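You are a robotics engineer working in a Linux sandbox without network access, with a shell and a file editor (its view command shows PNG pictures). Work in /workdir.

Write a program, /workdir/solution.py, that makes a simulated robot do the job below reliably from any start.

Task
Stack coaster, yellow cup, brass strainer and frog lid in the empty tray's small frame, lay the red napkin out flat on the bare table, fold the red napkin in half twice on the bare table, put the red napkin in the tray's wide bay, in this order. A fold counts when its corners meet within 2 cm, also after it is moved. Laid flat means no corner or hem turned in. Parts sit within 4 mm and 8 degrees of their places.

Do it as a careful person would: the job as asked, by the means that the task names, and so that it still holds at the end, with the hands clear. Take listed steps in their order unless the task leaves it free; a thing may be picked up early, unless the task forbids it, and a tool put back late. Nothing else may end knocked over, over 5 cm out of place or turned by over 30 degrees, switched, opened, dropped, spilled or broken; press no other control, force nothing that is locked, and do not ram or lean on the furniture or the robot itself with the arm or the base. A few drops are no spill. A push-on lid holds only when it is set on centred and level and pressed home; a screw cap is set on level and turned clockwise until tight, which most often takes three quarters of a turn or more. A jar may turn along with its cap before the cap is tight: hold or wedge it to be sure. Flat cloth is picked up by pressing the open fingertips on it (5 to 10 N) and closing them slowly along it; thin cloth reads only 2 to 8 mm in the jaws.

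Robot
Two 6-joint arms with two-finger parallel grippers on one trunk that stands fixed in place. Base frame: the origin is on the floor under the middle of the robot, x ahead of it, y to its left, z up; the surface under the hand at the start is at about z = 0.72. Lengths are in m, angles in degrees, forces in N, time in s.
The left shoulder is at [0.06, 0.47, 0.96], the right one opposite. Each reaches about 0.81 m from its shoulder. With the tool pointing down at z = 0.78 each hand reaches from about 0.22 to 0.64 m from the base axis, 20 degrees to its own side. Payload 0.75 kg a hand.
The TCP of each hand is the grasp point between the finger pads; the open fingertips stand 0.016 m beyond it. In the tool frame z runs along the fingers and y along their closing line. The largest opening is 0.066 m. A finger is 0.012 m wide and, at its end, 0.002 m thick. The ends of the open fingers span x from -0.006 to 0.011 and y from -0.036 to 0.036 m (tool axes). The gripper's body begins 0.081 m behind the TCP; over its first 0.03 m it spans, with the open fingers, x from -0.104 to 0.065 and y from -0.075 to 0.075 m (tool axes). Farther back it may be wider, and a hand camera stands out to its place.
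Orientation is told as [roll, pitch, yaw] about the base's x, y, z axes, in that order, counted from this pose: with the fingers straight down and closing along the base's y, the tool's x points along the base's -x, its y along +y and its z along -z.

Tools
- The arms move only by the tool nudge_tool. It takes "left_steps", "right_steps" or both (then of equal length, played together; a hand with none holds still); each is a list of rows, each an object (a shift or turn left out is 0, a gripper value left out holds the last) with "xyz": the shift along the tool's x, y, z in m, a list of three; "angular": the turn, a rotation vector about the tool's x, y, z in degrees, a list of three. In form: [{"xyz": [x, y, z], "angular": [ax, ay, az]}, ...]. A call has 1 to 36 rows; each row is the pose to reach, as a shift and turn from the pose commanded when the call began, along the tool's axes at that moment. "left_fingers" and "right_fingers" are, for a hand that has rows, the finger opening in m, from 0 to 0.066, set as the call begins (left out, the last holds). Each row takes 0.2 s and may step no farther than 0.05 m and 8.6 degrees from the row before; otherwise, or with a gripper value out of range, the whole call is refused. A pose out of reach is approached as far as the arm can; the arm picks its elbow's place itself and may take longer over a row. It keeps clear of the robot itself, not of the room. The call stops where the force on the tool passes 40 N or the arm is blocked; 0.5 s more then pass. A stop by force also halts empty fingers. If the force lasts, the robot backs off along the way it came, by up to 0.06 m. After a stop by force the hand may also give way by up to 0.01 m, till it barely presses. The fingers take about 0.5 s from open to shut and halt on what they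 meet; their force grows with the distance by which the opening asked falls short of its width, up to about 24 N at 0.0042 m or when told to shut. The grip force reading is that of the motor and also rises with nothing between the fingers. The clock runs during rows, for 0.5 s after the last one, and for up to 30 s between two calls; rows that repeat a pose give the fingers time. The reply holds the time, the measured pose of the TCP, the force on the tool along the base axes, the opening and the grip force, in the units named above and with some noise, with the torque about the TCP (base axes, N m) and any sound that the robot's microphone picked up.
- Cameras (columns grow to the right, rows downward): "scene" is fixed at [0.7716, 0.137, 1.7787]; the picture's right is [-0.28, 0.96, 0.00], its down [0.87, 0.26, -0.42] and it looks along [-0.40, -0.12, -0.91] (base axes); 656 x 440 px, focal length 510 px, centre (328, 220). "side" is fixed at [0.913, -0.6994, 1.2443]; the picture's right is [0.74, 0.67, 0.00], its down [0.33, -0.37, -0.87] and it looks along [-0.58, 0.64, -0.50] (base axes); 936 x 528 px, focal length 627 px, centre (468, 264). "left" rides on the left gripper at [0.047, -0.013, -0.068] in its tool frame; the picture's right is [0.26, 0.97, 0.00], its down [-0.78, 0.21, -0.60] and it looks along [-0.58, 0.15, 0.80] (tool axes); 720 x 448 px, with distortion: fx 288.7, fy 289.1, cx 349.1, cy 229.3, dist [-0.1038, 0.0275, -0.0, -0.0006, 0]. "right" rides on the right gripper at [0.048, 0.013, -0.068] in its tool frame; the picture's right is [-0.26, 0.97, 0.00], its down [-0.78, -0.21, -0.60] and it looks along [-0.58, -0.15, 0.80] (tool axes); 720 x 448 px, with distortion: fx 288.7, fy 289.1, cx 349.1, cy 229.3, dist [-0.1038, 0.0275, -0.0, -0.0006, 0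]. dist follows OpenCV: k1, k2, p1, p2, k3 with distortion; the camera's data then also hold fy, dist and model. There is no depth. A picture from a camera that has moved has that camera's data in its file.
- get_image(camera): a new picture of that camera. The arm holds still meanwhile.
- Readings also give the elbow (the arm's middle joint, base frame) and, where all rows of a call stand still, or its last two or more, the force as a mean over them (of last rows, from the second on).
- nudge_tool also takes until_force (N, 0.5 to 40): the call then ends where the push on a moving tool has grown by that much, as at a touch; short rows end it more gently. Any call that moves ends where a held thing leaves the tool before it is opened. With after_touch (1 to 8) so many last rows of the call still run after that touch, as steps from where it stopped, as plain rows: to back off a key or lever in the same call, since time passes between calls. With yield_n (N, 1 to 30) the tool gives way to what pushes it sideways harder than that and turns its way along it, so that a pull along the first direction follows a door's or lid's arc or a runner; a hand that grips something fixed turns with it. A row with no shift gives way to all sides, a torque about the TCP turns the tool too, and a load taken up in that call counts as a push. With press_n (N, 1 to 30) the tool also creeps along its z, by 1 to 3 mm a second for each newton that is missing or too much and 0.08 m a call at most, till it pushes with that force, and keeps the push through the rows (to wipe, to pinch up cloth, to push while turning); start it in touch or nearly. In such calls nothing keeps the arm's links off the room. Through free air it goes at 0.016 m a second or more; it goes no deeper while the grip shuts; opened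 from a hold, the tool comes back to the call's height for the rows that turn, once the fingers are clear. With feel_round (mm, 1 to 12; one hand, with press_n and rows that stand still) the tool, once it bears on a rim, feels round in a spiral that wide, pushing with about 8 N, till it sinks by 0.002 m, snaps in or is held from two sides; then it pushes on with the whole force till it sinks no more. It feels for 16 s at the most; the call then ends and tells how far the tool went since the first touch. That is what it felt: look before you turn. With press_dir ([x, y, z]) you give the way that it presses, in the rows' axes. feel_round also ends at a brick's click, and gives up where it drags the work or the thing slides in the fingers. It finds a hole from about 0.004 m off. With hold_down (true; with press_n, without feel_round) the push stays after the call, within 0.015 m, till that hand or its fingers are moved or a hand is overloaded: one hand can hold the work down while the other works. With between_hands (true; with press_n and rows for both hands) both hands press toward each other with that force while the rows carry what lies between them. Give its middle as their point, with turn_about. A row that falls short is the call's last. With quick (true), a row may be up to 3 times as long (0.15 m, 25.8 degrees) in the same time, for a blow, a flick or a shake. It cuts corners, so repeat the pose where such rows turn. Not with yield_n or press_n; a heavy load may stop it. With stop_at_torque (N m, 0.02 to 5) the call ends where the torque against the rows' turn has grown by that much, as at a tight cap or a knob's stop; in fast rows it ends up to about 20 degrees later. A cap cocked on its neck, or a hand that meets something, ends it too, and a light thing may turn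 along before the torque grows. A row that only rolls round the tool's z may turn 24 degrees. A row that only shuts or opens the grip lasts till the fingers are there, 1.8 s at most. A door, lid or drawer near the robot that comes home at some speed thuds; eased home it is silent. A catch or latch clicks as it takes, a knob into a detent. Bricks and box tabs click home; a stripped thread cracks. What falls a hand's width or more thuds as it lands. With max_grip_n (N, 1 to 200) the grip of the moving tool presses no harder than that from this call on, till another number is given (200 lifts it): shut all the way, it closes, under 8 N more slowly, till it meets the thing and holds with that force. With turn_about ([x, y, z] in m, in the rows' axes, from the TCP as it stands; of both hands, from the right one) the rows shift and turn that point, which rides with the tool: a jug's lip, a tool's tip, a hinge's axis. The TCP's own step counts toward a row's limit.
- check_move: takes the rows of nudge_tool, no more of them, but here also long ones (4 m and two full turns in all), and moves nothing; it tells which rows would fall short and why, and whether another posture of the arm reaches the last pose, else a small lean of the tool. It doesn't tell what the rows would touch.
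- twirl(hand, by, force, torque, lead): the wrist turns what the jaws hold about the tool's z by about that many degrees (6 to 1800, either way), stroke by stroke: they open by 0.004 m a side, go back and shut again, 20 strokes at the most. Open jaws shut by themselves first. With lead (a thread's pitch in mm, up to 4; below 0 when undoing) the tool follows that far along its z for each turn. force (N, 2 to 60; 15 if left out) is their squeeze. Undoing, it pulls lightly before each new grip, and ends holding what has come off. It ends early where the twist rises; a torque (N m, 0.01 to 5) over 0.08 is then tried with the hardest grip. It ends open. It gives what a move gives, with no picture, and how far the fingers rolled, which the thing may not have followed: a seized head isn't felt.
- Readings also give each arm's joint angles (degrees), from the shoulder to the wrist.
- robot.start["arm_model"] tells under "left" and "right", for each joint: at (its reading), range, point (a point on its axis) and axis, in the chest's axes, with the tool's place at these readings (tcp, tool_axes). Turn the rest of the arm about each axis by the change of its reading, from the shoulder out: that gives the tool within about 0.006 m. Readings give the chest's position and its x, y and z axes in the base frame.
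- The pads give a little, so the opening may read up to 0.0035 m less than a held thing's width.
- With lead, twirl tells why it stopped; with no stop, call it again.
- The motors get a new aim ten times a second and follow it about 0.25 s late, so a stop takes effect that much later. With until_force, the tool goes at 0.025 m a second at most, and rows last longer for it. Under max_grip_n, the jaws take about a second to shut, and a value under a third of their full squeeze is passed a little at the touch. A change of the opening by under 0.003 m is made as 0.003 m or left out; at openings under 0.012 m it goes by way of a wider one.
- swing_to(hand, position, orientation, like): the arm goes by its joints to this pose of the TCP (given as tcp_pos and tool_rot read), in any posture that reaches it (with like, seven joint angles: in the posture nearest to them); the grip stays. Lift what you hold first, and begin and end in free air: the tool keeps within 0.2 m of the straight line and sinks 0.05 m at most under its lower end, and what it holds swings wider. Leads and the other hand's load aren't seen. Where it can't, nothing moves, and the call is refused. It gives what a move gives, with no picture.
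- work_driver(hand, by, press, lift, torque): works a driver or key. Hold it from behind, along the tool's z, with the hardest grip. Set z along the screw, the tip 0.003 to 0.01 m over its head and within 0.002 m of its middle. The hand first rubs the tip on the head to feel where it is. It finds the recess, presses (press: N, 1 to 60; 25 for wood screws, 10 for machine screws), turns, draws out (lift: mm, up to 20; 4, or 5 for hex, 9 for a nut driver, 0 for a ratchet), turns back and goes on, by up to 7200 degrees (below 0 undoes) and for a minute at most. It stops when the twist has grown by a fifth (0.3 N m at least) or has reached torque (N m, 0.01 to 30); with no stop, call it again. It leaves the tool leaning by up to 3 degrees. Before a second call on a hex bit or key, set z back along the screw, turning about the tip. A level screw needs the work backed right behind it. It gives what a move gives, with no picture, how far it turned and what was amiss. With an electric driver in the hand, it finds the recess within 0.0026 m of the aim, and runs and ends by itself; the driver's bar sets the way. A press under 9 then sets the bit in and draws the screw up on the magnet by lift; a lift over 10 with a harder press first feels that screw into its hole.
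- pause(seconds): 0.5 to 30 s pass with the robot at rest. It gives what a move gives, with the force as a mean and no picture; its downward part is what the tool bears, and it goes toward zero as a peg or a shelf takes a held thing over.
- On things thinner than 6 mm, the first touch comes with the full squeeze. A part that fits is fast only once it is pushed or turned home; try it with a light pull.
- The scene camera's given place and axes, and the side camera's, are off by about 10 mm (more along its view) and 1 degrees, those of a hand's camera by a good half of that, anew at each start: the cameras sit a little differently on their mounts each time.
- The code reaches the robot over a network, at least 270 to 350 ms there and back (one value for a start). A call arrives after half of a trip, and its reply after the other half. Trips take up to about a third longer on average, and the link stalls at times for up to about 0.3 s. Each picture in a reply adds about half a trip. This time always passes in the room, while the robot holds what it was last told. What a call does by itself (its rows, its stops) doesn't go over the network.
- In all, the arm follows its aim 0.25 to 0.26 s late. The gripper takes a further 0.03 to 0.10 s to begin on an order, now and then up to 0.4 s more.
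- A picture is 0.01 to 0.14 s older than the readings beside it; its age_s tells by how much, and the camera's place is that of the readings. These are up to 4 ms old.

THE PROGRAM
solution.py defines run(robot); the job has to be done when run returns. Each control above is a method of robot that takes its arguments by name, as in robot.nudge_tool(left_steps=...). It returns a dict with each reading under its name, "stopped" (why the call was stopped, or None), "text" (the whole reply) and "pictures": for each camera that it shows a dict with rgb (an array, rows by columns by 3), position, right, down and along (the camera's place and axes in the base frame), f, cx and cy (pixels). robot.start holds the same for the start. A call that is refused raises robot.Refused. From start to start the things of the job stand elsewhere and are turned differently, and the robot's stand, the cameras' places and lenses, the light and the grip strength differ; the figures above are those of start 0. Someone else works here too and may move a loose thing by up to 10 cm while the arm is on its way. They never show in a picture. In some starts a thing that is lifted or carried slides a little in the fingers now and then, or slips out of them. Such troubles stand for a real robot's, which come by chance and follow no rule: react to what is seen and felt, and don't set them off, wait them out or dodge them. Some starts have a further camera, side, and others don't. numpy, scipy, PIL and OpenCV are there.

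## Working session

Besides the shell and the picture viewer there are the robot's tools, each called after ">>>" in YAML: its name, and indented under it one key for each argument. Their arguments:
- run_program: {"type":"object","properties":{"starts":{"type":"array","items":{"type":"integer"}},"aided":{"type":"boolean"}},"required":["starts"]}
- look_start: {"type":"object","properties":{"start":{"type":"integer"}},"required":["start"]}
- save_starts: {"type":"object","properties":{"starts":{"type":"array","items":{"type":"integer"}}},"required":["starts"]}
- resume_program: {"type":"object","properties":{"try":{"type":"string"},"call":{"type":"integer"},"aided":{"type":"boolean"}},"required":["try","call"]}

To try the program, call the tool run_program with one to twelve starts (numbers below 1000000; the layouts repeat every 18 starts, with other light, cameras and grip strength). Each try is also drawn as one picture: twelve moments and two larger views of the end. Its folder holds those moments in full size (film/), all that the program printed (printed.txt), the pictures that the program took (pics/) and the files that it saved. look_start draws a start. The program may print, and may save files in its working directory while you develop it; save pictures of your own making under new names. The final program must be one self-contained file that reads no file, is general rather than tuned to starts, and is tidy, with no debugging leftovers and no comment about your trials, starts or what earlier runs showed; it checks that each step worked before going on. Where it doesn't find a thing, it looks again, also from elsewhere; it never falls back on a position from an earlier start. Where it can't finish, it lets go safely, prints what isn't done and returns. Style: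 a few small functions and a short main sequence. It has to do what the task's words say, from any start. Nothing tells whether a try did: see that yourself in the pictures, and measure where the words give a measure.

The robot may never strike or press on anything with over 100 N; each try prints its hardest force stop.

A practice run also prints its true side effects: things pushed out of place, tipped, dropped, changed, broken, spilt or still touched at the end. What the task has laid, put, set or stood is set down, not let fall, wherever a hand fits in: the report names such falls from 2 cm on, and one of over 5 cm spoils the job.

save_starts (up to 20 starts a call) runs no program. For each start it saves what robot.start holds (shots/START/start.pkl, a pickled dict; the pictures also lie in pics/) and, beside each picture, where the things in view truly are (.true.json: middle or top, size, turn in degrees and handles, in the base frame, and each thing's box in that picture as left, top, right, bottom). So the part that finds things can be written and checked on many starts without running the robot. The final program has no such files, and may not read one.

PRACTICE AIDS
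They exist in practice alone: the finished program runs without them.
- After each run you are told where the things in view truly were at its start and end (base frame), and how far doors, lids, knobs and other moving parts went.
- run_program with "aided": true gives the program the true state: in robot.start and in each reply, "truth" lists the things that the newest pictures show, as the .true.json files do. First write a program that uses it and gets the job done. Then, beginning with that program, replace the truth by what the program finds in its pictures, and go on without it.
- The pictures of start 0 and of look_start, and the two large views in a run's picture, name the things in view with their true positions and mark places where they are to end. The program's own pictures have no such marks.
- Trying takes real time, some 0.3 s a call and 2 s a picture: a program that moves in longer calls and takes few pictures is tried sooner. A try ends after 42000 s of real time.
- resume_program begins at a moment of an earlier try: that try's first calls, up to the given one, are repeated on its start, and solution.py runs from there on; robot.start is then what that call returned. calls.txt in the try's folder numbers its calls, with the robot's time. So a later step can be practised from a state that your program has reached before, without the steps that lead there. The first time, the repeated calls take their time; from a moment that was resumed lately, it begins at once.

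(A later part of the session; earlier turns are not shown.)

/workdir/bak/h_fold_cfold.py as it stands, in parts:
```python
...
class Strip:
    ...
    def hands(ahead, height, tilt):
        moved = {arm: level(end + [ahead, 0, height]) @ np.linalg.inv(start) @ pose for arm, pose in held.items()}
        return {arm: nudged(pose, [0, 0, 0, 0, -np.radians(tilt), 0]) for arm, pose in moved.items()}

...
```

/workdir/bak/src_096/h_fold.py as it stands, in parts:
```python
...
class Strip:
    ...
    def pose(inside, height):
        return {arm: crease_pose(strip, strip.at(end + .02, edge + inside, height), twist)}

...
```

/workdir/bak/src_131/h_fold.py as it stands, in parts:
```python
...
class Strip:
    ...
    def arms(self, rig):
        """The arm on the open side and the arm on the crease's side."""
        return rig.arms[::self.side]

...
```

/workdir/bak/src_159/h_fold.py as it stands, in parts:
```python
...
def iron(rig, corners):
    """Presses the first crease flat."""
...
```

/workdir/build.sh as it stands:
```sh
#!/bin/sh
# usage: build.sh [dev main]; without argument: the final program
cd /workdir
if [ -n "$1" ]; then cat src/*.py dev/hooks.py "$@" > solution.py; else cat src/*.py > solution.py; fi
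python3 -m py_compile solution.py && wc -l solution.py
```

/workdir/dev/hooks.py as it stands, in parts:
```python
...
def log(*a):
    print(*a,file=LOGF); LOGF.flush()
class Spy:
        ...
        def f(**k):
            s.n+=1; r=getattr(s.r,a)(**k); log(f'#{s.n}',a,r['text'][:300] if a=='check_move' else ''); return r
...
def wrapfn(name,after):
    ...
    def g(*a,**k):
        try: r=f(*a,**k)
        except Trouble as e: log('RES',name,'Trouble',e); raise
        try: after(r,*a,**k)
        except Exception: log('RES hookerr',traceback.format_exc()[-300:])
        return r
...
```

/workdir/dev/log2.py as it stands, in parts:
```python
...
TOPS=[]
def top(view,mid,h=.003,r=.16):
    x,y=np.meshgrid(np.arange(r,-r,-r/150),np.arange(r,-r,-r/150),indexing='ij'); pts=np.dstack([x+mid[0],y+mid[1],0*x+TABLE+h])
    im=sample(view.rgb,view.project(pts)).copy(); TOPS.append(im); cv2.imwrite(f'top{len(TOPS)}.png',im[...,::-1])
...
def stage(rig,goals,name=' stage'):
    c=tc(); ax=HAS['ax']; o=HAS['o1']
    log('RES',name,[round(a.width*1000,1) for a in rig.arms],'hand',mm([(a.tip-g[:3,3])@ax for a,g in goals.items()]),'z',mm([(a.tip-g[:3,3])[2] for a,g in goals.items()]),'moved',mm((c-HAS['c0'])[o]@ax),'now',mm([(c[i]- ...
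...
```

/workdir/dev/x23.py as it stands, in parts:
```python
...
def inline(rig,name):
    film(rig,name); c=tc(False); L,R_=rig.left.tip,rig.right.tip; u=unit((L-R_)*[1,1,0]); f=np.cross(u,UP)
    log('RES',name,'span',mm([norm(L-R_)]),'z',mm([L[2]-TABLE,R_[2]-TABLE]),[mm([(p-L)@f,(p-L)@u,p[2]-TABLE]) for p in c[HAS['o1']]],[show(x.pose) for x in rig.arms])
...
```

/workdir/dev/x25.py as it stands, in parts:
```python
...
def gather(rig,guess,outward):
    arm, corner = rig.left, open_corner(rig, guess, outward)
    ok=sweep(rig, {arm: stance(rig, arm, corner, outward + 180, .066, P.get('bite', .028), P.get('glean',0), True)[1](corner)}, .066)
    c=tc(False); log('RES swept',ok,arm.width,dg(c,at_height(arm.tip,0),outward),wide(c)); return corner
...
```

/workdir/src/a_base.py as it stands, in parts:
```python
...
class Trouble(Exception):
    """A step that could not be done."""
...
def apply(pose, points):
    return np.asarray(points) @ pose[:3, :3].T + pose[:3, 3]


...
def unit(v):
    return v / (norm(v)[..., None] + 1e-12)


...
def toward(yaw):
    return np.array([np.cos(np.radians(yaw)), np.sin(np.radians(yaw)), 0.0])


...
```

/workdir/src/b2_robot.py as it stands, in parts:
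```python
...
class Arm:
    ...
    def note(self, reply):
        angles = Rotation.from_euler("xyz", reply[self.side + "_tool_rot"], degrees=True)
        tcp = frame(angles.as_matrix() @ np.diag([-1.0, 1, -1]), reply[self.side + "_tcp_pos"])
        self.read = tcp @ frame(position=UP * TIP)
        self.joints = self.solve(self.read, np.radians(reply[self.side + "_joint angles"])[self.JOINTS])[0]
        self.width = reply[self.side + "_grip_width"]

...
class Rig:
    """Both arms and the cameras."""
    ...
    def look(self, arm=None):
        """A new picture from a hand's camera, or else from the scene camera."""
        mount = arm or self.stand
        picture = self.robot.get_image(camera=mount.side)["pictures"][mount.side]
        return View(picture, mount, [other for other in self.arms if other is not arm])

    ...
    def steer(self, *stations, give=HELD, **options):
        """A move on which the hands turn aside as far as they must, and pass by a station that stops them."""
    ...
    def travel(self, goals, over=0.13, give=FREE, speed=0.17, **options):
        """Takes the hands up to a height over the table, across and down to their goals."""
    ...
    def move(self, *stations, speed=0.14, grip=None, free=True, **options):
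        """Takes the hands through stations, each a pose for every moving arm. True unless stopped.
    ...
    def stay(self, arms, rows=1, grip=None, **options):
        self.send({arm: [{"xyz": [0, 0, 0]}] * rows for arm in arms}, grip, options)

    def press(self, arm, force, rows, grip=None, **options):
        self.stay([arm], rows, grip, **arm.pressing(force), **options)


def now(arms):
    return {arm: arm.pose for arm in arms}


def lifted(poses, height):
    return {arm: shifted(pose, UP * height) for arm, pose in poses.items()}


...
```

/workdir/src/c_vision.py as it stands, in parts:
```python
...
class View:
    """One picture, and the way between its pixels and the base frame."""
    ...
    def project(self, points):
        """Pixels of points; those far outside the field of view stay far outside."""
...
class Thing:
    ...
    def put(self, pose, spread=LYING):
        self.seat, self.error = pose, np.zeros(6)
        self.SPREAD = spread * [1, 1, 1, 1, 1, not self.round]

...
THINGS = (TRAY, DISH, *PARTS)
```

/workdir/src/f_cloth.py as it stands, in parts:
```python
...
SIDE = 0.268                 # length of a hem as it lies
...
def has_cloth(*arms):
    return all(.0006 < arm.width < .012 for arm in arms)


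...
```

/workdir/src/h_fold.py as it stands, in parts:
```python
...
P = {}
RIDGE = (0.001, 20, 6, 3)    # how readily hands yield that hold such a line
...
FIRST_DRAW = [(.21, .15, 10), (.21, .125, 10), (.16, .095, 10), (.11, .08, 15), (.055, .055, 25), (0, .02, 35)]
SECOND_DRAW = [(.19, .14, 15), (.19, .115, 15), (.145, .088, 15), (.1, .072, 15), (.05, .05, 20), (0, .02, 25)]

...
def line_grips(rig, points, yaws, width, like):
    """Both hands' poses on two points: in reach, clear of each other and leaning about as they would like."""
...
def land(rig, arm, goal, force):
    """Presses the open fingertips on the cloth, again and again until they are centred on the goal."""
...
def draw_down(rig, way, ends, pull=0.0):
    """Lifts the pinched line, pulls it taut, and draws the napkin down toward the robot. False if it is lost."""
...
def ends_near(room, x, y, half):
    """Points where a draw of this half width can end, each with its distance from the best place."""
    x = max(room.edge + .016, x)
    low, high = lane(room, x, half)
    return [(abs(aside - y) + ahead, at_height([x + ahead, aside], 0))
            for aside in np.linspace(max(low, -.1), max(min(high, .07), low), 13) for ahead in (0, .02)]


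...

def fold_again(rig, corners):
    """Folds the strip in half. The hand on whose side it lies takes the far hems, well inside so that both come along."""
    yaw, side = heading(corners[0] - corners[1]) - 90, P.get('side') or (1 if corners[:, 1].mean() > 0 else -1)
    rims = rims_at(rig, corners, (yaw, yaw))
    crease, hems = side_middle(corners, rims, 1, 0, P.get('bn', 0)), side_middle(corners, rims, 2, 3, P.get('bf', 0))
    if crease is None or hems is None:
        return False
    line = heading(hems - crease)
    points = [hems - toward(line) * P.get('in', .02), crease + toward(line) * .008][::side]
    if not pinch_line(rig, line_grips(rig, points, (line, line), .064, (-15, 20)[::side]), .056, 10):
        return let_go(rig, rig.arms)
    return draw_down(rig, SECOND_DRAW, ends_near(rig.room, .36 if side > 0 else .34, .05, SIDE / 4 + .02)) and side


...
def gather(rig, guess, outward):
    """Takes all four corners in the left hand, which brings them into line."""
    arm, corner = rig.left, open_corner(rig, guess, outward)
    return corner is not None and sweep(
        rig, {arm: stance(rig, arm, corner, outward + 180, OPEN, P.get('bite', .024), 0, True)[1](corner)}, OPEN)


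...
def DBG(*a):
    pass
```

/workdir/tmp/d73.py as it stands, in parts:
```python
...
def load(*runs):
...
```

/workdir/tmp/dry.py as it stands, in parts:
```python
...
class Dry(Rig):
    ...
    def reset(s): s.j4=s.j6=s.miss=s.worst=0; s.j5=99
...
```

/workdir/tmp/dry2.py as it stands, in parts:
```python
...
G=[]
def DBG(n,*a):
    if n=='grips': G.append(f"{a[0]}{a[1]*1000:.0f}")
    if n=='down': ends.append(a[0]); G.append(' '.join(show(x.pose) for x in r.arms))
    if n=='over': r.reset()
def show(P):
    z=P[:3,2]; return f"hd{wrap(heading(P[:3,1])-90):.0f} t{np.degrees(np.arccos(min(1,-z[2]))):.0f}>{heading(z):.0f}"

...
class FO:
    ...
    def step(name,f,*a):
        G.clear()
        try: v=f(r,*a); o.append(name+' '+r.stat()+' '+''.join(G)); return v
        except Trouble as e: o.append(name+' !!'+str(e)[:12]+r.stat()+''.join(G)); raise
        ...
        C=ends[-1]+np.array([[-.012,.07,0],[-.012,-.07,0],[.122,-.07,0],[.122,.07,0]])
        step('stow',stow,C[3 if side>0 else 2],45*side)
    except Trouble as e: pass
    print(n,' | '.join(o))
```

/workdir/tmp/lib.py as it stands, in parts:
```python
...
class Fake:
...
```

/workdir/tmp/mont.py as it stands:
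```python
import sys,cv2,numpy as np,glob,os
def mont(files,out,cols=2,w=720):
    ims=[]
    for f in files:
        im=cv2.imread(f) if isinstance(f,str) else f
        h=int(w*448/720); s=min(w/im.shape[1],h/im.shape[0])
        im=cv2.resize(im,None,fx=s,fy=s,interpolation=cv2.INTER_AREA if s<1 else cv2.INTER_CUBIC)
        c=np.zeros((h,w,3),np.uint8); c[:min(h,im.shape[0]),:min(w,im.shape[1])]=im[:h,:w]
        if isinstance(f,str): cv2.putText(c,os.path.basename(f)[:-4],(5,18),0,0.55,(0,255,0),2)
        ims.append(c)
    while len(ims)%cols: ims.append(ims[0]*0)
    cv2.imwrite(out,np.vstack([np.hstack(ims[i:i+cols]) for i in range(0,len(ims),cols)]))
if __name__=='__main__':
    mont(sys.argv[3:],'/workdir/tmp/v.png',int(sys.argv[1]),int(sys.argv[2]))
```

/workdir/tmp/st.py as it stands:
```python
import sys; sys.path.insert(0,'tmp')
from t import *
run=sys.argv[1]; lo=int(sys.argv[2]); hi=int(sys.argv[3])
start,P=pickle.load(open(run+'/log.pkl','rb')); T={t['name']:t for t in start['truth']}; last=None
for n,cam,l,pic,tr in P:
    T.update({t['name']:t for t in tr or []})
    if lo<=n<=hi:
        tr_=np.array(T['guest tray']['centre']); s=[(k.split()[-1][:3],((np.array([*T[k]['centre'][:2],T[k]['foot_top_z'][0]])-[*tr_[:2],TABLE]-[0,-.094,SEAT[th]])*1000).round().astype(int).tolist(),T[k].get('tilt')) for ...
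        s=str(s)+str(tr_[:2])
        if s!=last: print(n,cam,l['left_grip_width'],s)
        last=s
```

View /workdir/runs/161_start62/film.jpg

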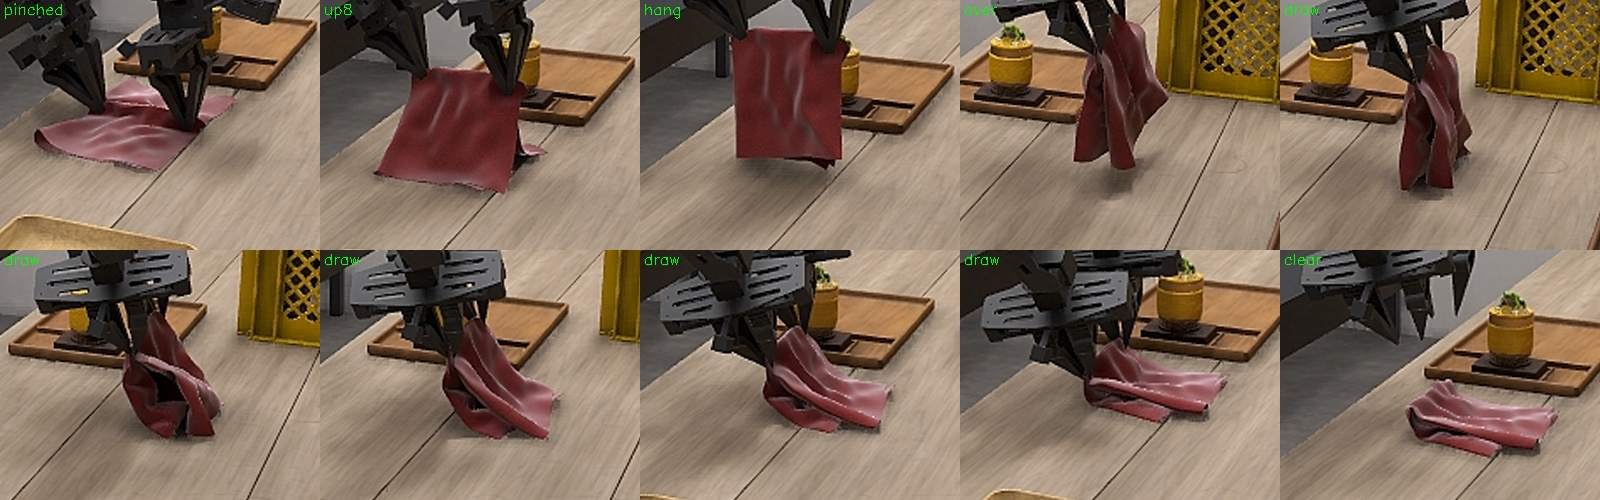

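```bash
cd /workdir
python3 - <<'E'
s=open('src/h_fold.py').read()
s=s.replace("return draw_down(rig, SECOND_DRAW, ends_near(rig.room, .36 if side > 0 else .34, .05, SIDE / 4 + .02)) and side","return draw_down(rig, P.get('way2', SECOND_DRAW), ends_near(rig.room, P.get('x2', .36), .05 * side, SIDE / 4 + .02)) and side")
open('src/h_fold.py','w').write(s)
s=open('tmp/dry2.py').read()
s=s.replace("    if n=='over': r.reset()","    if n=='over': G.append(' ['+' '.join(show(x.pose) for x in r.arms)+'] '); r.reset()")
s=s.replace("        step('stow',stow,C[3 if side>0 else 2],45*side)\n","        if os.environ.get('STOW'): step('stow',stow,C[3 if side>0 else 2],45*side)\n")
s=s.replace("print(n,' | '.join(o))","print(n,' | '.join(o[int(os.environ.get('FROM',0)):]))")
open('tmp/dry2.py','w').write(s)
E
cat tmp/dry.py | head -50; FROM=1 P="{'x2':.32,'in':.035,'way2':[(.24,.145,25),(.24,.135,25),(.16,.112,25),(.1,.088,25),(.05,.057,25),(0,.02,25)]}" python3 tmp/dry2.py 0 2 5 6 9
```

```text
import sys,os; sys.path.insert(0,'tmp')
from lib import *
class Dry(Rig):
    def __init__(s,n):
        Rig.__init__(s,Fake(startof(n))); T=truth(n); s.reset()
        for k,th in NAMES.items():
            th.put(level([*T[k]['centre'][:2],TABLE],wrap(T[k]['yaw']+90,90 if th is DISH else 180)))
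        mark(s.room,TRAY,DISH); s.room.edge=TRAY.place[0]-.128; s.room.put('crate',at_height(TRAY.place+[.344,.231,0],.155),[.203,.203,.158])
    def reset(s): s.j4=s.j6=s.miss=s.worst=0; s.j5=99
    def stat(s):
        r=f"{s.j4:.0f}/{s.j5:.0f}/{s.j6:.0f}"+(f" MISS{s.miss*1000:.0f}" if s.miss>.002 else '')+(f" S{s.worst*1000:.0f}" if s.worst>.003 else ''); s.reset(); return r
    def ease(s,*a,**k):
        e,w=Rig.ease(s,*a,**k); s.worst=max(s.worst,w)
        if w>.003 and not k.get('alone') and os.environ.get('V'):
            for i,g in enumerate(e):
                G={**now(s.arms),**g}; P={x:p[None] for x,p in G.items()}; W={x:x.width for x in G}; t=s.room.strain(P,W)[0]
                if t.max()>.003:
                    nb=len(Room.RADII); names=['span','near','bend','roll','wedge']+['table']*(nb-6)+[f'{b}{j}' for b in s.room.boxes for j in range(nb)]
                    names=[x.side[0]+':'+n for x in G for n in names]+[f'arms{j}' for j in range(nb)]
                    print('   ',i,len(e),[(names[j],round(t[j]*1000)) for j in np.argsort(-t)[:3]],[(p[:3,3].round(3).tolist(),round(heading(p[:3,1])-90),round(np.degrees(np.arccos(-p[2,2]))),round(heading(p[:3,2]))) for p in G.values()])
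        return e,w
    def move(s,*st,speed=.14,grip=None,**k):
        for g in fill([now(st[0]),*st],.02,4):
            for a,p in g.items():
                a.joints,m=a.solve(p,a.joints); d=np.degrees(a.joints); s.miss=max(s.miss,m); s.j4=max(s.j4,abs(d[3])); s.j5=min(s.j5,d[4]); s.j6=max(s.j6,abs(d[5]))
                if grip is not None: a.width=max(grip,.003)
        return True
    def stay(s,arms,rows=1,grip=None,**k):
        for a in arms:
            if grip is not None: a.width=.053 if k.get('max_grip_n')==22 else max(grip,.003)
    def look(s,arm=None): return None
def still_there(*a): return True
def in_hand(*a): pass
if __name__=='__main__':
  import lib; lib.still_there=still_there; lib.in_hand=in_hand
  for n in map(int,sys.argv[1:] or range(18)):
    r=Dry(n); o=[]
    try:
        park(r); tour(r); o.append('tour '+r.stat()); mark(r.room,*PARTS)
        for p in PARTS:
            del r.room.boxes[p.name]; c,*plan=plan_grip(r,p,p.pose,seat(p))
            if c>=NO_WAY: o.append(p.name[:3]+' NOWAY'); p.put(seat(p))
            else: shift(r,p,seat(p),*plan); o.append(f"{p.name[:3]} {plan[0].side[0]}{plan[1]},{plan[2]:.0f},{plan[3]:.0f} "+r.stat())
            mark(r.room,p)
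        park(r); r.reset()
        class O: middle=DISH.place
        lib.overview=lambda *a:O; draw_out(r,lay_site(r.room)); o.append('draw '+r.stat()+str(r.right.tip[:2].round(2)))
    except Trouble as e: o.append(str(e)+r.stat())
    print(n,' | '.join(o))
0 [0.33  0.027] | f2 55/18/162 [ 5 35]0 [hd90 t26>11 hd90 t42>59] hd89 t12>23 hd91 t34>84 | [0.32  0.056]
2 [0.373 0.046] | f2 68/18/162 [10 40]0 [hd91 t45>12 hd89 t52>55] hd90 t18>35 hd91 t39>81 | [0.373 0.057]
5 [0.33  0.043] | f2 31/18/162 [-5 30]0 [hd90 t25>-12 hd90 t38>54] hd90 t14>-22 hd91 t29>77 | [0.32  0.046]
6 [ 0.33  -0.029] | f2 57/18/162 [35  0]0 [hd-90 t42>-59 hd-90 t25>0] hd-91 t34>-84 hd-90 t12>0 | [ 0.32  -0.052]
9 [ 0.33  -0.073] | f2 34/18/162 [ 30 -15]0 [hd-90 t38>-54 hd-90 t29>32] hd-90 t30>-78 hd-90 t20>42 | [ 0.32 -0.05]
```

```bash
cd /workdir && ./build.sh dev/st.py dev/log2.py dev/x21.py dev/x23.py; echo "{'stop':'sq','mode':'hang','bite':.028,'x2':.32,'in':.035,'way2':[(.24,.145,25),(.24,.135,25),(.16,.112,25),(.1,.088,25),(.05,.057,25),(0,.02,25)]}" > dev/q.txt
```

```text
1845 solution.py
```

>>> resume_program:
  try: "runs/160_start62"
  call: 255
  aided: true

```text
start 62: the program ran to its end; ended at 636 s after 74 calls; force stops 0; side effects: none; picture: runs/162_start62/film.png
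truly, at the start (base frame, m): wooden coaster middle [0.657, 0.248, 0.728], turned 128.0 degrees; yellow guest cup middle [0.572, 0.064, 0.745], turned -68.0 degrees; brass strainer middle [0.431, 0.086, 0.736], turned 15.0 degrees; frog lid middle [0.372, -0.037, 0.737], turned 28.0 degrees; red napkin middle [0.461, -0.353, 0.738], its own corners [[0.388, -0.277, 0.749], [0.378, -0.414, 0.748], [0.536, -0.43, 0.725], [0.537, -0.28, 0.73]], 31% lying open; bare table top [0.493, 0.04, 0.72], turned -90.0 degrees; tray's wide bay top [0.385, 0.364, 0.726], turned -90.0 degrees; guest tray middle [0.385, 0.32, 0.728], turned -90.0 degrees; bamboo dish middle [0.464, -0.354, 0.731], turned -92.0 degrees; spare wooden slat middle [0.691, 0.385, 0.886], turned -90.0 degrees; white tea cup middle [0.702, 0.458, 0.872], turned 145.0 degrees
truly, at the end (base frame, m): wooden coaster middle [0.384, 0.226, 0.734], turned -89.0 degrees; yellow guest cup middle [0.384, 0.225, 0.765], turned -106.0 degrees; brass strainer middle [0.385, 0.225, 0.784], turned 21.0 degrees; frog lid middle [0.385, 0.224, 0.811], turned 79.0 degrees; red napkin middle [0.372, 0.043, 0.731], its own corners [[0.444, 0.104, 0.721], [0.435, 0.1, 0.734], [0.437, 0.114, 0.73], [0.423, 0.096, 0.721]], 26% lying open; bare table top [0.493, 0.04, 0.72], turned -90.0 degrees; tray's wide bay top [0.385, 0.364, 0.726], turned -90.0 degrees; guest tray middle [0.385, 0.32, 0.728], turned -90.0 degrees; white-rimmed tasting cup middle [0.795, 0.153, 0.754], turned -160.0 degrees; moss-glazed tasting cup middle [0.799, -0.031, 0.754], turned 150.0 degrees; spare wooden slat middle [0.692, 0.385, 0.886], turned -90.0 degrees; wooden tea tray middle [0.815, 0.015, 0.73], turned -91.0 degrees; pitted tasting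 cup middle [0.827, 0.058, 0.756], turned 175.0 degrees; bamboo dish middle [0.464, -0.354, 0.731], turned -92.0 degrees
```

```bash
cd /workdir; R=runs/$(ls runs | tail -1); grep '^RES' $R/dev.txt | cut -c5-220 | tail -n +4; cp $R/film.jpg tmp/f.jpg
```

```text
 ends 1 0 [[-139, -1], [139, 1]] [] rim [2] 128
 ends 2 3 [[-140, 4], [140, -4]] [[-140, 4, 5], [-135, -1, 5], [135, -1, 10], [141, -2, 1]] rim [9] 124
 grips [ 5 35] [0, 96]
 before [141, 135, -135, -140]
pinch [6.8, 2.5] hand [-5, 8] z [-1, -6] moved [-26, -34, 17, 19] now [120, 106, -113, -116]
pinched span [95] z [2, 2] [[-122, 9, 1], [-108, 9, 9], [111, 18, 5], [114, 26, 4]] ['hd1 t7>-15', 'hd1 t36>3']
up8 span [95] z [83, 83] [[-84, 3, 1], [-63, 6, 5], [59, 23, 1], [60, 32, 1]] ['hd0 t8>-18', 'hd1 t36>3']
hang span [95] z [145, 142] [[-5, -8, 2], [-20, -4, 25], [16, 15, 36], [16, 27, 35]] ['hd1 t8>-28', 'hd1 t36>3']
over span [96] z [150, 149] [[-4, -11, 7], [-15, -7, 28], [26, 9, 42], [26, 25, 44]] ['hd-262 t28>15', 'hd-263 t40>65']
draw span [92] z [139, 138] [[-1, -10, 1], [-17, -9, 18], [29, 11, 32], [28, 28, 34]] ['hd-262 t28>15', 'hd-261 t40>67']
draw span [99] z [108, 107] [[59, -14, 14], [42, -10, 1], [39, 9, 4], [36, 22, 3]] ['hd-262 t25>17', 'hd-261 t39>67']
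draw span [94] z [91, 92] [[76, -9, 16], [56, 3, 1], [58, 14, 1], [58, 27, 1]] ['hd-262 t19>20', 'hd-262 t39>67']
draw span [94] z [60, 65] [[108, -13, 15], [84, 1, 1], [88, 12, 3], [86, 25, 1]] ['hd-263 t12>24', 'hd-261 t37>73']
draw span [93] z [25, 23] [[133, -8, 13], [108, 6, 1], [106, 18, 6], [105, 32, 4]] ['hd-262 t7>32', 'hd-261 t33>83']
 down [0.32  0.056] [93] ['hd-262 t7>32', 'hd-261 t33>83']
clear span [94] z [103, 98] [[146, -7, 14], [121, 7, 1], [119, 20, 6], [120, 33, 5]] ['hd-263 t6>30', 'hd-261 t33>84']
F2 1 48 diag [-1, -8, 0, 10] fan [-28, 0, 10, 18] z [14, 1, 6, 5] [115, 55]
state t2 309
 overview 0.02 [157, 159] 0 0.8 [125, 121, 140, 129] (0.28, 0.756)
 corner ([16, -6], [[-11, -28, 14], [-18, 0, 1], [-9, 10, 6], [1, 18, 5]])
 sweep True [('l', 0.0025, 'hd45 t0>0', [2, -1, 0], [[-11, -1, 0], [-1, -3, -19], [-14, 1, -12], [6, -1, -1]])]
 packet True 24 [[12, -13, 1], [-9, -3, 1], [3, -9, 14], [14, -1, 10]] (0.26, 0.759)
SQ True 3D 24 xy 22 diag [7, -14, -2, 9] fan [-6, 3, -3, 6] z [1, 1, 14, 10]
state sq 329
```

View /workdir/tmp/f.jpg

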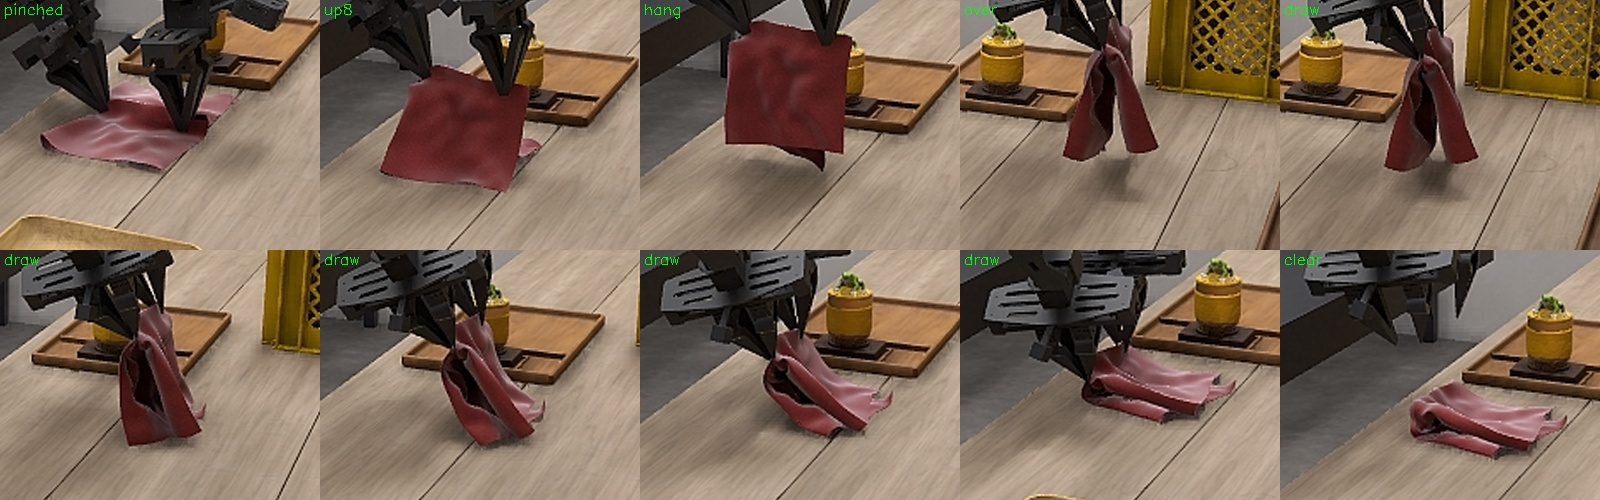

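```bash
cd /workdir
python3 - <<'E'
s=open('src/h_fold.py').read()
s=s.replace("SECOND_DRAW = [(.19, .14, 15), (.19, .115, 15), (.145, .088, 15), (.1, .072, 15), (.05, .05, 20), (0, .02, 25)]","SECOND_DRAW = [(.24, .145, 25), (.24, .135, 25), (.16, .112, 25), (.1, .088, 25), (.05, .057, 25), (0, .02, 25)]")
s=s.replace("P.get('x2', .36)","P.get('x2', .32)").replace("P.get('in', .02)","P.get('in', .035)").replace("P.get('bite', .024)","P.get('bite', .028)").replace("crease + toward(line) * .008]","crease + toward(line) * P.get('nin', .008)]")
s=s.replace("""    if not pinch_line(rig, line_grips(rig, points, (line, line), .064, (-15, 20)[::side]), .056, 10):""","""    goals = line_grips(rig, points, (line, line), .064, (-15, 20)[::side])
    if P.get('iron'):
        iron(rig, rig.arms[side > 0], goals[rig.arms[side > 0]])
    if not pinch_line(rig, goals, .056, 10):""")
s=s.replace("def fold_again(",'''def iron(rig, arm, goal):
    """Presses the first crease flat between the places where the fingers are to pinch it."""
    rig.travel(lifted({arm: goal}, .04), over=.06, give=RIDGE, grip=P['iron'][0])
    for width in P['iron']:
        rig.move(lifted({arm: goal}, .025), grip=width)
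        rig.move({arm: goal}, speed=0.04, free=False)
        rig.press(arm, 10, 3)
        rig.move(lifted({arm: goal}, .025))
    rig.move(lifted({arm: goal}, .04))


def fold_again(''')
open('src/h_fold.py','w').write(s)
E
cat > dev/x27.py <<'E'
# pictures of the second pinch
CROPS=[]; SC=[]
def peek(rig):
    CROPS.append(np.vstack([rig.look(a).rgb[90:330,200:520] for a in rig.arms])); cv2.imwrite('peek.jpg',np.hstack(CROPS)[...,::-1])
def scn(rig,goals):
    v=rig.look(); m=np.mean([g[:3,3] for g in goals.values()],0); top(v,m,.003,.17); SC.append(cv2.resize(TOPS[-1],(400,400))); cv2.imwrite('sc.jpg',np.hstack(SC)[...,::-1])
def pinch_line(rig, goals, width, force):
    rig.travel(lifted(goals, .04), over=.06, give=RIDGE, grip=width, max_grip_n=200)
    DBG('before', goals, width)
    for arm in sorted(goals, key=lambda arm: goals[arm][0, 3]):
        land(rig, arm, goals[arm], force)
    down = -unit(sum(arm.pose[2, :3] for arm in goals)); peek(rig); scn(rig,goals); stage(rig,goals,'landed')
    for narrower in np.arange(width - .012, .015, -.0119):
        rig.stay(rig.arms, 2, narrower, press_n=force, press_dir=down.tolist())
        stage(rig,goals,'stage'); peek(rig)
    rig.stay(rig.arms, grip=0); peek(rig); scn(rig,goals)
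    return has_cloth(*goals)
wrapfn('pinch_line',h_pl)
def draw_down(rig, way, ends, pull=0.0):
    held=now(rig.arms); inline(rig,'pinched')
    rig.steer(lifted(held, .15), give=RIDGE, speed=0.08); inline(rig,'hang'); scn(rig,held)
    raise Trouble('stop')
E
./build.sh dev/st.py dev/log2.py dev/x21.py dev/x23.py dev/x27.py; printf "{'stop':'t2'}\n{'stop':'t2','iron':(.026,.004)}\n" > dev/q.txt
```

```text
1881 solution.py
```

>>> resume_program:
  try: "runs/160_start62"
  call: 255
  aided: true

```text
start 62: the program ran to its end; ended at 562 s after 51 calls; force stops 0; side effects: guest napkin is still touched; picture: runs/163_start62/film.png
truly, at the start (base frame, m): wooden coaster middle [0.657, 0.248, 0.728], turned 128.0 degrees; yellow guest cup middle [0.572, 0.064, 0.745], turned -68.0 degrees; brass strainer middle [0.431, 0.086, 0.736], turned 15.0 degrees; frog lid middle [0.372, -0.037, 0.737], turned 28.0 degrees; red napkin middle [0.461, -0.353, 0.738], its own corners [[0.388, -0.277, 0.749], [0.378, -0.414, 0.748], [0.536, -0.43, 0.725], [0.537, -0.28, 0.73]], 31% lying open; bare table top [0.493, 0.04, 0.72], turned -90.0 degrees; tray's wide bay top [0.385, 0.364, 0.726], turned -90.0 degrees; guest tray middle [0.385, 0.32, 0.728], turned -90.0 degrees; bamboo dish middle [0.464, -0.354, 0.731], turned -92.0 degrees; spare wooden slat middle [0.691, 0.385, 0.886], turned -90.0 degrees; white tea cup middle [0.702, 0.458, 0.872], turned 145.0 degrees
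truly, at the end (base frame, m): wooden coaster middle [0.384, 0.226, 0.734], turned -89.0 degrees; yellow guest cup middle [0.384, 0.225, 0.765], turned -106.0 degrees; brass strainer middle [0.385, 0.225, 0.784], turned 21.0 degrees; frog lid middle [0.385, 0.224, 0.811], turned 79.0 degrees; red napkin middle [0.382, 0.025, 0.802], its own corners [[0.441, 0.029, 0.725], [0.426, -0.006, 0.735], [0.454, -0.014, 0.751], [0.435, 0.039, 0.739]], 10% lying open; bare table top [0.493, 0.04, 0.72], turned -90.0 degrees; tray's wide bay top [0.385, 0.364, 0.726], turned -90.0 degrees; guest tray middle [0.385, 0.32, 0.728], turned -90.0 degrees; moss-glazed tasting cup middle [0.799, -0.031, 0.754], turned 150.0 degrees; bamboo dish middle [0.464, -0.354, 0.731], turned -92.0 degrees; white-rimmed tasting cup middle [0.795, 0.153, 0.754], turned -160.0 degrees; wooden tea tray middle [0.815, 0.015, 0.73], turned -91.0 degrees; pitted tasting cup middle [0.827, 0.058, 0.756], turned 175.0 degrees; black tasting cup middle [0.824, -0.13, 0.756], turned 125.0 degrees; spare wooden slat middle [0.692, 0.385, 0.886], turned -90.0 degrees
```

>>> resume_program:
  try: "runs/160_start62"
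  call: 255
  aided: true

```text
start 62: the program ran to its end; ended at 573 s after 64 calls; force stops 0; side effects: guest napkin is still touched; picture: runs/164_start62/film.png
truly, at the start (base frame, m): wooden coaster middle [0.657, 0.248, 0.728], turned 128.0 degrees; yellow guest cup middle [0.572, 0.064, 0.745], turned -68.0 degrees; brass strainer middle [0.431, 0.086, 0.736], turned 15.0 degrees; frog lid middle [0.372, -0.037, 0.737], turned 28.0 degrees; red napkin middle [0.461, -0.353, 0.738], its own corners [[0.388, -0.277, 0.749], [0.378, -0.414, 0.748], [0.536, -0.43, 0.725], [0.537, -0.28, 0.73]], 31% lying open; bare table top [0.493, 0.04, 0.72], turned -90.0 degrees; tray's wide bay top [0.385, 0.364, 0.726], turned -90.0 degrees; guest tray middle [0.385, 0.32, 0.728], turned -90.0 degrees; bamboo dish middle [0.464, -0.354, 0.731], turned -92.0 degrees; spare wooden slat middle [0.691, 0.385, 0.886], turned -90.0 degrees; white tea cup middle [0.702, 0.458, 0.872], turned 145.0 degrees
truly, at the end (base frame, m): wooden coaster middle [0.384, 0.226, 0.734], turned -89.0 degrees; yellow guest cup middle [0.384, 0.225, 0.765], turned -106.0 degrees; brass strainer middle [0.385, 0.225, 0.784], turned 21.0 degrees; frog lid middle [0.385, 0.224, 0.811], turned 79.0 degrees; red napkin middle [0.379, 0.027, 0.805], its own corners [[0.433, 0.035, 0.726], [0.445, 0.006, 0.75], [0.459, -0.015, 0.754], [0.432, 0.048, 0.75]], 10% lying open; bare table top [0.493, 0.04, 0.72], turned -90.0 degrees; tray's wide bay top [0.385, 0.364, 0.726], turned -90.0 degrees; guest tray middle [0.385, 0.32, 0.728], turned -90.0 degrees; moss-glazed tasting cup middle [0.799, -0.031, 0.754], turned 150.0 degrees; bamboo dish middle [0.464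, -0.354, 0.731], turned -92.0 degrees; white-rimmed tasting cup middle [0.795, 0.153, 0.754], turned -160.0 degrees; wooden tea tray middle [0.815, 0.015, 0.73], turned -91.0 degrees; pitted tasting cup middle [0.827, 0.058, 0.756], turned 175.0 degrees; black tasting cup middle [0.824, -0.13, 0.756], turned 125.0 degrees; spare wooden slat middle [0.692, 0.385, 0.886], turned -90.0 degrees
```

```bash
cd /workdir; for R in $(ls runs | tail -2); do grep '^RES' runs/$R/dev.txt | cut -c5-220 | tail -n +6; done; python3 - <<'E'
import cv2,numpy as np,os
R=sorted(os.listdir('runs'))[-2:]
A=[cv2.imread(f'runs/{r}/peek.jpg') for r in R]; S=cv2.imread(f'runs/{R[0]}/sc.jpg'); S=np.hstack([S,np.zeros((400,400,3),np.uint8)])
cv2.imwrite('tmp/f.jpg',np.vstack([A[0],A[1][240:],S]))
E
```

```text
 grips [ 5 35] [0, 96]
 before [141, 135, -135, -140]
landed [56.2, 56.2] hand [-1, 2] z [-1, -5] moved [3, 2, 4, 3] now [145, 138, -130, -136]
stage [42.1, 41.8] hand [-4, 8] z [-1, -6] moved [-8, -8, 1, 1] now [137, 131, -130, -135]
stage [31.7, 32.4] hand [-6, 10] z [0, -6] moved [-18, -18, -3, 5] now [129, 123, -131, -128]
stage [19.1, 20.5] hand [-5, 10] z [-1, -6] moved [-22, -22, -1, 10] now [124, 118, -130, -124]
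pinch [2.5, 2.9] hand [-6, 10] z [-1, -6] moved [-28, -37, 2, 19] now [119, 104, -126, -114]
pinched span [95] z [2, 2] [[-122, 4, 1], [-106, 4, 9], [129, -4, 10], [113, 21, 3]] ['hd1 t7>-17', 'hd1 t37>4']
hang span [91] z [132, 134] [[-11, 15, 5], [-20, 8, 19], [26, 2, 14], [34, 30, 30]] ['hd1 t7>-32', 'hd1 t35>2']
fold_again Trouble stop
Trouble stop
 grips [ 5 35] [0, 96]
 before [140, 134, -133, -139]
landed [56.2, 56.2] hand [1, 1] z [-1, -6] moved [2, 2, 1, 2] now [141, 135, -133, -138]
stage [42.5, 42.1] hand [-4, 6] z [-1, -6] moved [-13, -13, 3, 3] now [131, 125, -126, -132]
stage [30.6, 32.4] hand [-4, 7] z [-1, -6] moved [-19, -20, 5, 6] now [125, 118, -124, -129]
stage [19.1, 20.5] hand [-3, 7] z [-1, -6] moved [-26, -26, 8, 11] now [117, 111, -121, -125]
pinch [2.5, 2.2] hand [-4, 7] z [-1, -6] moved [-32, -43, 17, 21] now [112, 95, -112, -114]
pinched span [88] z [2, 2] [[-115, 15, 1], [-98, 21, 8], [111, 15, 4], [112, 21, 4]] ['hd1 t7>-12', 'hd1 t37>3']
hang span [88] z [133, 134] [[-9, 4, 5], [-22, 4, 30], [18, 17, 29], [39, 32, 32]] ['hd1 t6>-33', 'hd0 t36>0']
fold_again Trouble stop
Trouble stop
```

View /workdir/tmp/f.jpg

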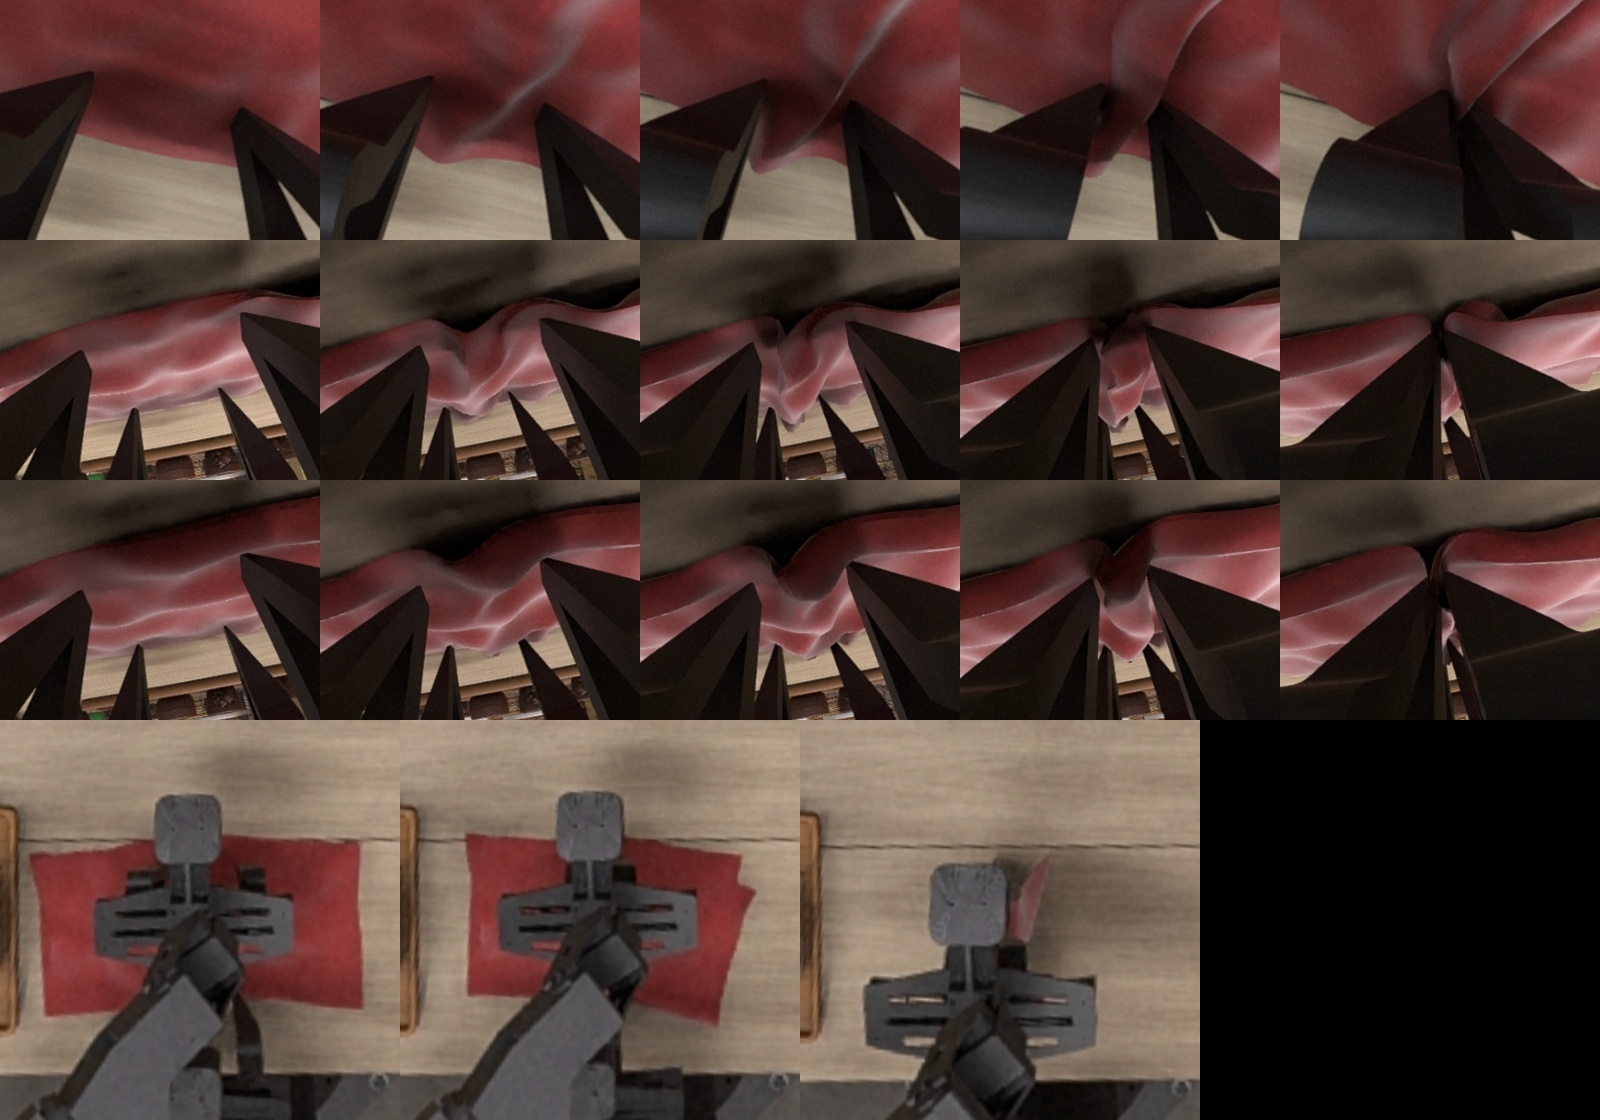

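```bash
cd /workdir && cat tmp/lib.py; head -3 runs/164_start62/dev.txt; ls runs/164_start62/pics | grep png | tr '\n' ' '; python3 - <<'E'
import pickle
s,p=pickle.load(open('/workdir/runs/164_start62/log.pkl','rb'))
print([(x[0],x[1]) for x in p])
E
```

```text
import sys; sys.path.insert(0,"/workdir/tmp")
import pickle,sys,json,glob,time
for f in sorted(glob.glob('/workdir/src/*.py')): exec(compile(open(f).read(),f,'exec'))
np.set_printoptions(precision=3,suppress=True,linewidth=200)
def truth(n):
    T={}
    for f in glob.glob(f'/workdir/shots/{n}/pics/*.true.json'):
        for t in json.load(open(f))['things']: T[t['name']]=t
    if 'guest tray' not in T: b=T["tray's wide bay"]['top']; T['guest tray']=dict(centre=[b[0],b[1]-.044,.728],yaw=-90.,foot_top_z=[.72,.736])
    return T
def startof(n): return pickle.load(open(f'/workdir/shots/{n}/start.pkl','rb'))
def furnish_true(room,T):
    t=np.array(T['guest tray']['centre']); d=T['bamboo dish']
    room.put('tray',t,[.095,.14,.008]); room.put('stack',[t[0],t[1]-.0915,.775],[.026,.026,.055])
    room.put('dish',d['centre'],[.086,.086,.011],d['yaw']); room.put('crate',[t[0]+.115+.2,t[1]+.04+.2,.875],[.2,.2,.155])
NAMES={'guest tray':TRAY,'bamboo dish':DISH,'wooden coaster':COASTER,'yellow guest cup':CUP,'brass strainer':STRAINER,'frog lid':LID}
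def tpose(t):
    return level([*t['centre'][:2],t['foot_top_z'][0] if 'foot_top_z' in t else TABLE],t['yaw']+90)
def draw(view,things,im=None,s=1):
    im=cv2.resize(view.rgb[...,::-1].copy(),None,fx=s,fy=s,interpolation=cv2.INTER_CUBIC) if im is None else im
    for th in things:
        p=view.project(apply(th.pose,th.hull))
        if np.abs(p).max()<3000: cv2.polylines(im,[cv2.convexHull(((p+.5)*s*16-8).astype(np.int32))],True,(0,255,0),1,cv2.LINE_AA,4)
    return im
from mont import mont
from PIL import Image
class Fake:
    def __init__(s,start): s.start=start
def loadrun(run):
    start,P=pickle.load(open(run+'/log.pkl','rb')); rig=Rig(Fake(start)); V=[]; T={t['name']:t for t in start.get('truth',[])}
    F=sorted([f for f in glob.glob(run+'/pics/*.png') if '/000_' not in f],key=lambda f:int(f.split('/')[-1].split('_')[0]))[-len(P):]
    for (n,cam,last,pic,tr),f in zip(P,F):
        for a in rig.arms: a.note(last)
        T.update({t['name']:t for t in tr or []})
        m=rig.stand if cam=='scene' else getattr(rig,cam,None)
        if m is None: continue
        v=View({**pic,'rgb':np.array(Image.open(f).convert('RGB'))},m,[a for a in rig.arms if a is not m]); v.n=n; v.f=f; v.T=dict(T); V.append(v)
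    return rig,V,T
RES Q {'stop':'t2','iron':(.026,.004)}
RES P {'stop': 't2', 'iron': (0.026, 0.004)}
state file /workdir/states/489.9_52_21.pkl /workdir/states/489.9_52_21.pkl
300_scene.png 301_scene.png 303_left.png 304_right.png 306_left.png 307_right.png 339_left.png 340_right.png 341_scene.png 342_side.png 344_side.png 345_left.png 346_right.png 348_side.png 349_left.png 350_right.png 352_side.png 353_left.png 354_right.png 356_left.png 357_right.png 358_scene.png 359_side.png 360_side.png 362_side.png 363_scene.png 364_side.png [(257, 'scene'), (258, 'scene'), (260, 'left'), (261, 'right'), (263, 'left'), (264, 'right'), (294, 'left'), (295, 'right'), (296, 'scene'), (297, 'side'), (299, 'side'), (300, 'left'), (301, 'right'), (303, 'side'), (304, 'left'), (305, 'right'), (307, 'side'), (308, 'left'), (309, 'right'), (311, 'left'), (312, 'right'), (313, 'scene'), (314, 'side'), (315, 'side'), (317, 'side'), (318, 'scene'), (319, 'side')]
```

```bash
cd /workdir && cat >> tmp/lib.py <<'E'
def loadcal(run,state):
    """views with the calibration of a saved state; each view keeps both hands' poses"""
    S=pickle.load(open(state,'rb')); start,P=pickle.load(open(run+'/log.pkl','rb')); start=dict(start); start['arm_model']=S['model']; rig=Rig(Fake(start)); V=[]
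    for a,e,w in zip((*rig.arms,rig.stand),S['err'],S['woods']): a.error,a.wood=e,w
    for th,p in zip(THINGS,S['poses']): th.put(p)
    rig.room.boxes,rig.room.edge=S['boxes'],S['edge']; T={}
    F=sorted([f for f in glob.glob(run+'/pics/*.png') if '/000_' not in f],key=lambda f:int(f.split('/')[-1].split('_')[0]))[-len(P):]
    for (n,cam,last,pic,tr),f in zip(P,F):
        for a in rig.arms: a.note(last)
        T.update({t['name']:t for t in tr or []})
        m=rig.stand if cam=='scene' else getattr(rig,cam,None)
        if m is None: continue
        v=View({**pic,'rgb':np.array(Image.open(f).convert('RGB'))},m,[a for a in rig.arms if a is not m]); v.n=n; v.f=f; v.T=dict(T); v.hands=[(a.pose,a.width) for a in rig.arms]; V.append(v)
    return rig,V
E
cat > tmp/ov.py <<'E'
from lib import *
rig,V=loadcal('runs/164_start62','states/489.9_52_21.pkl'); V={v.n:v for v in V}; out=[]
def mark_(v,box,s,pts):
    im=cv2.resize(v.rgb[box[1]:box[3],box[0]:box[2],::-1].copy(),None,fx=s,fy=s,interpolation=cv2.INTER_CUBIC); im=(255*(im/255.)**.6).astype(np.uint8)
    for p in pts: cv2.circle(im,(((v.project(p)+.5-box[:2])*s)).astype(int).tolist(),3,(0,255,0),-1)
    return im
for n in (295,305,312):
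    v=V[n]; pts=[apply(P,[x,s*w/2,0]) for P,w in v.hands for s in(-1,1) for x in(.006,)]
    out.append(mark_(v,(230,150,496,300),2,pts))
o2=[]
for n in (296,313,318):
    v=V[n]; P,w=v.hands[0]; pts=[apply(P,[x,y,-.12]) for x in(-.015,.015) for y in(-.075,0,.075)]+[apply(P,[-.085,0,-.16])]+[apply(P,[0,0,0])]
    c=v.project(P[:3,3]).astype(int); o2.append(mark_(v,(c[0]-76,c[1]-60,c[0]+57,c[1]+40),4,pts))
cv2.imwrite('tmp/f.jpg',np.vstack([np.hstack(out),np.hstack(o2)]))
E
python3 tmp/ov.py
```

```text
(no output)
```

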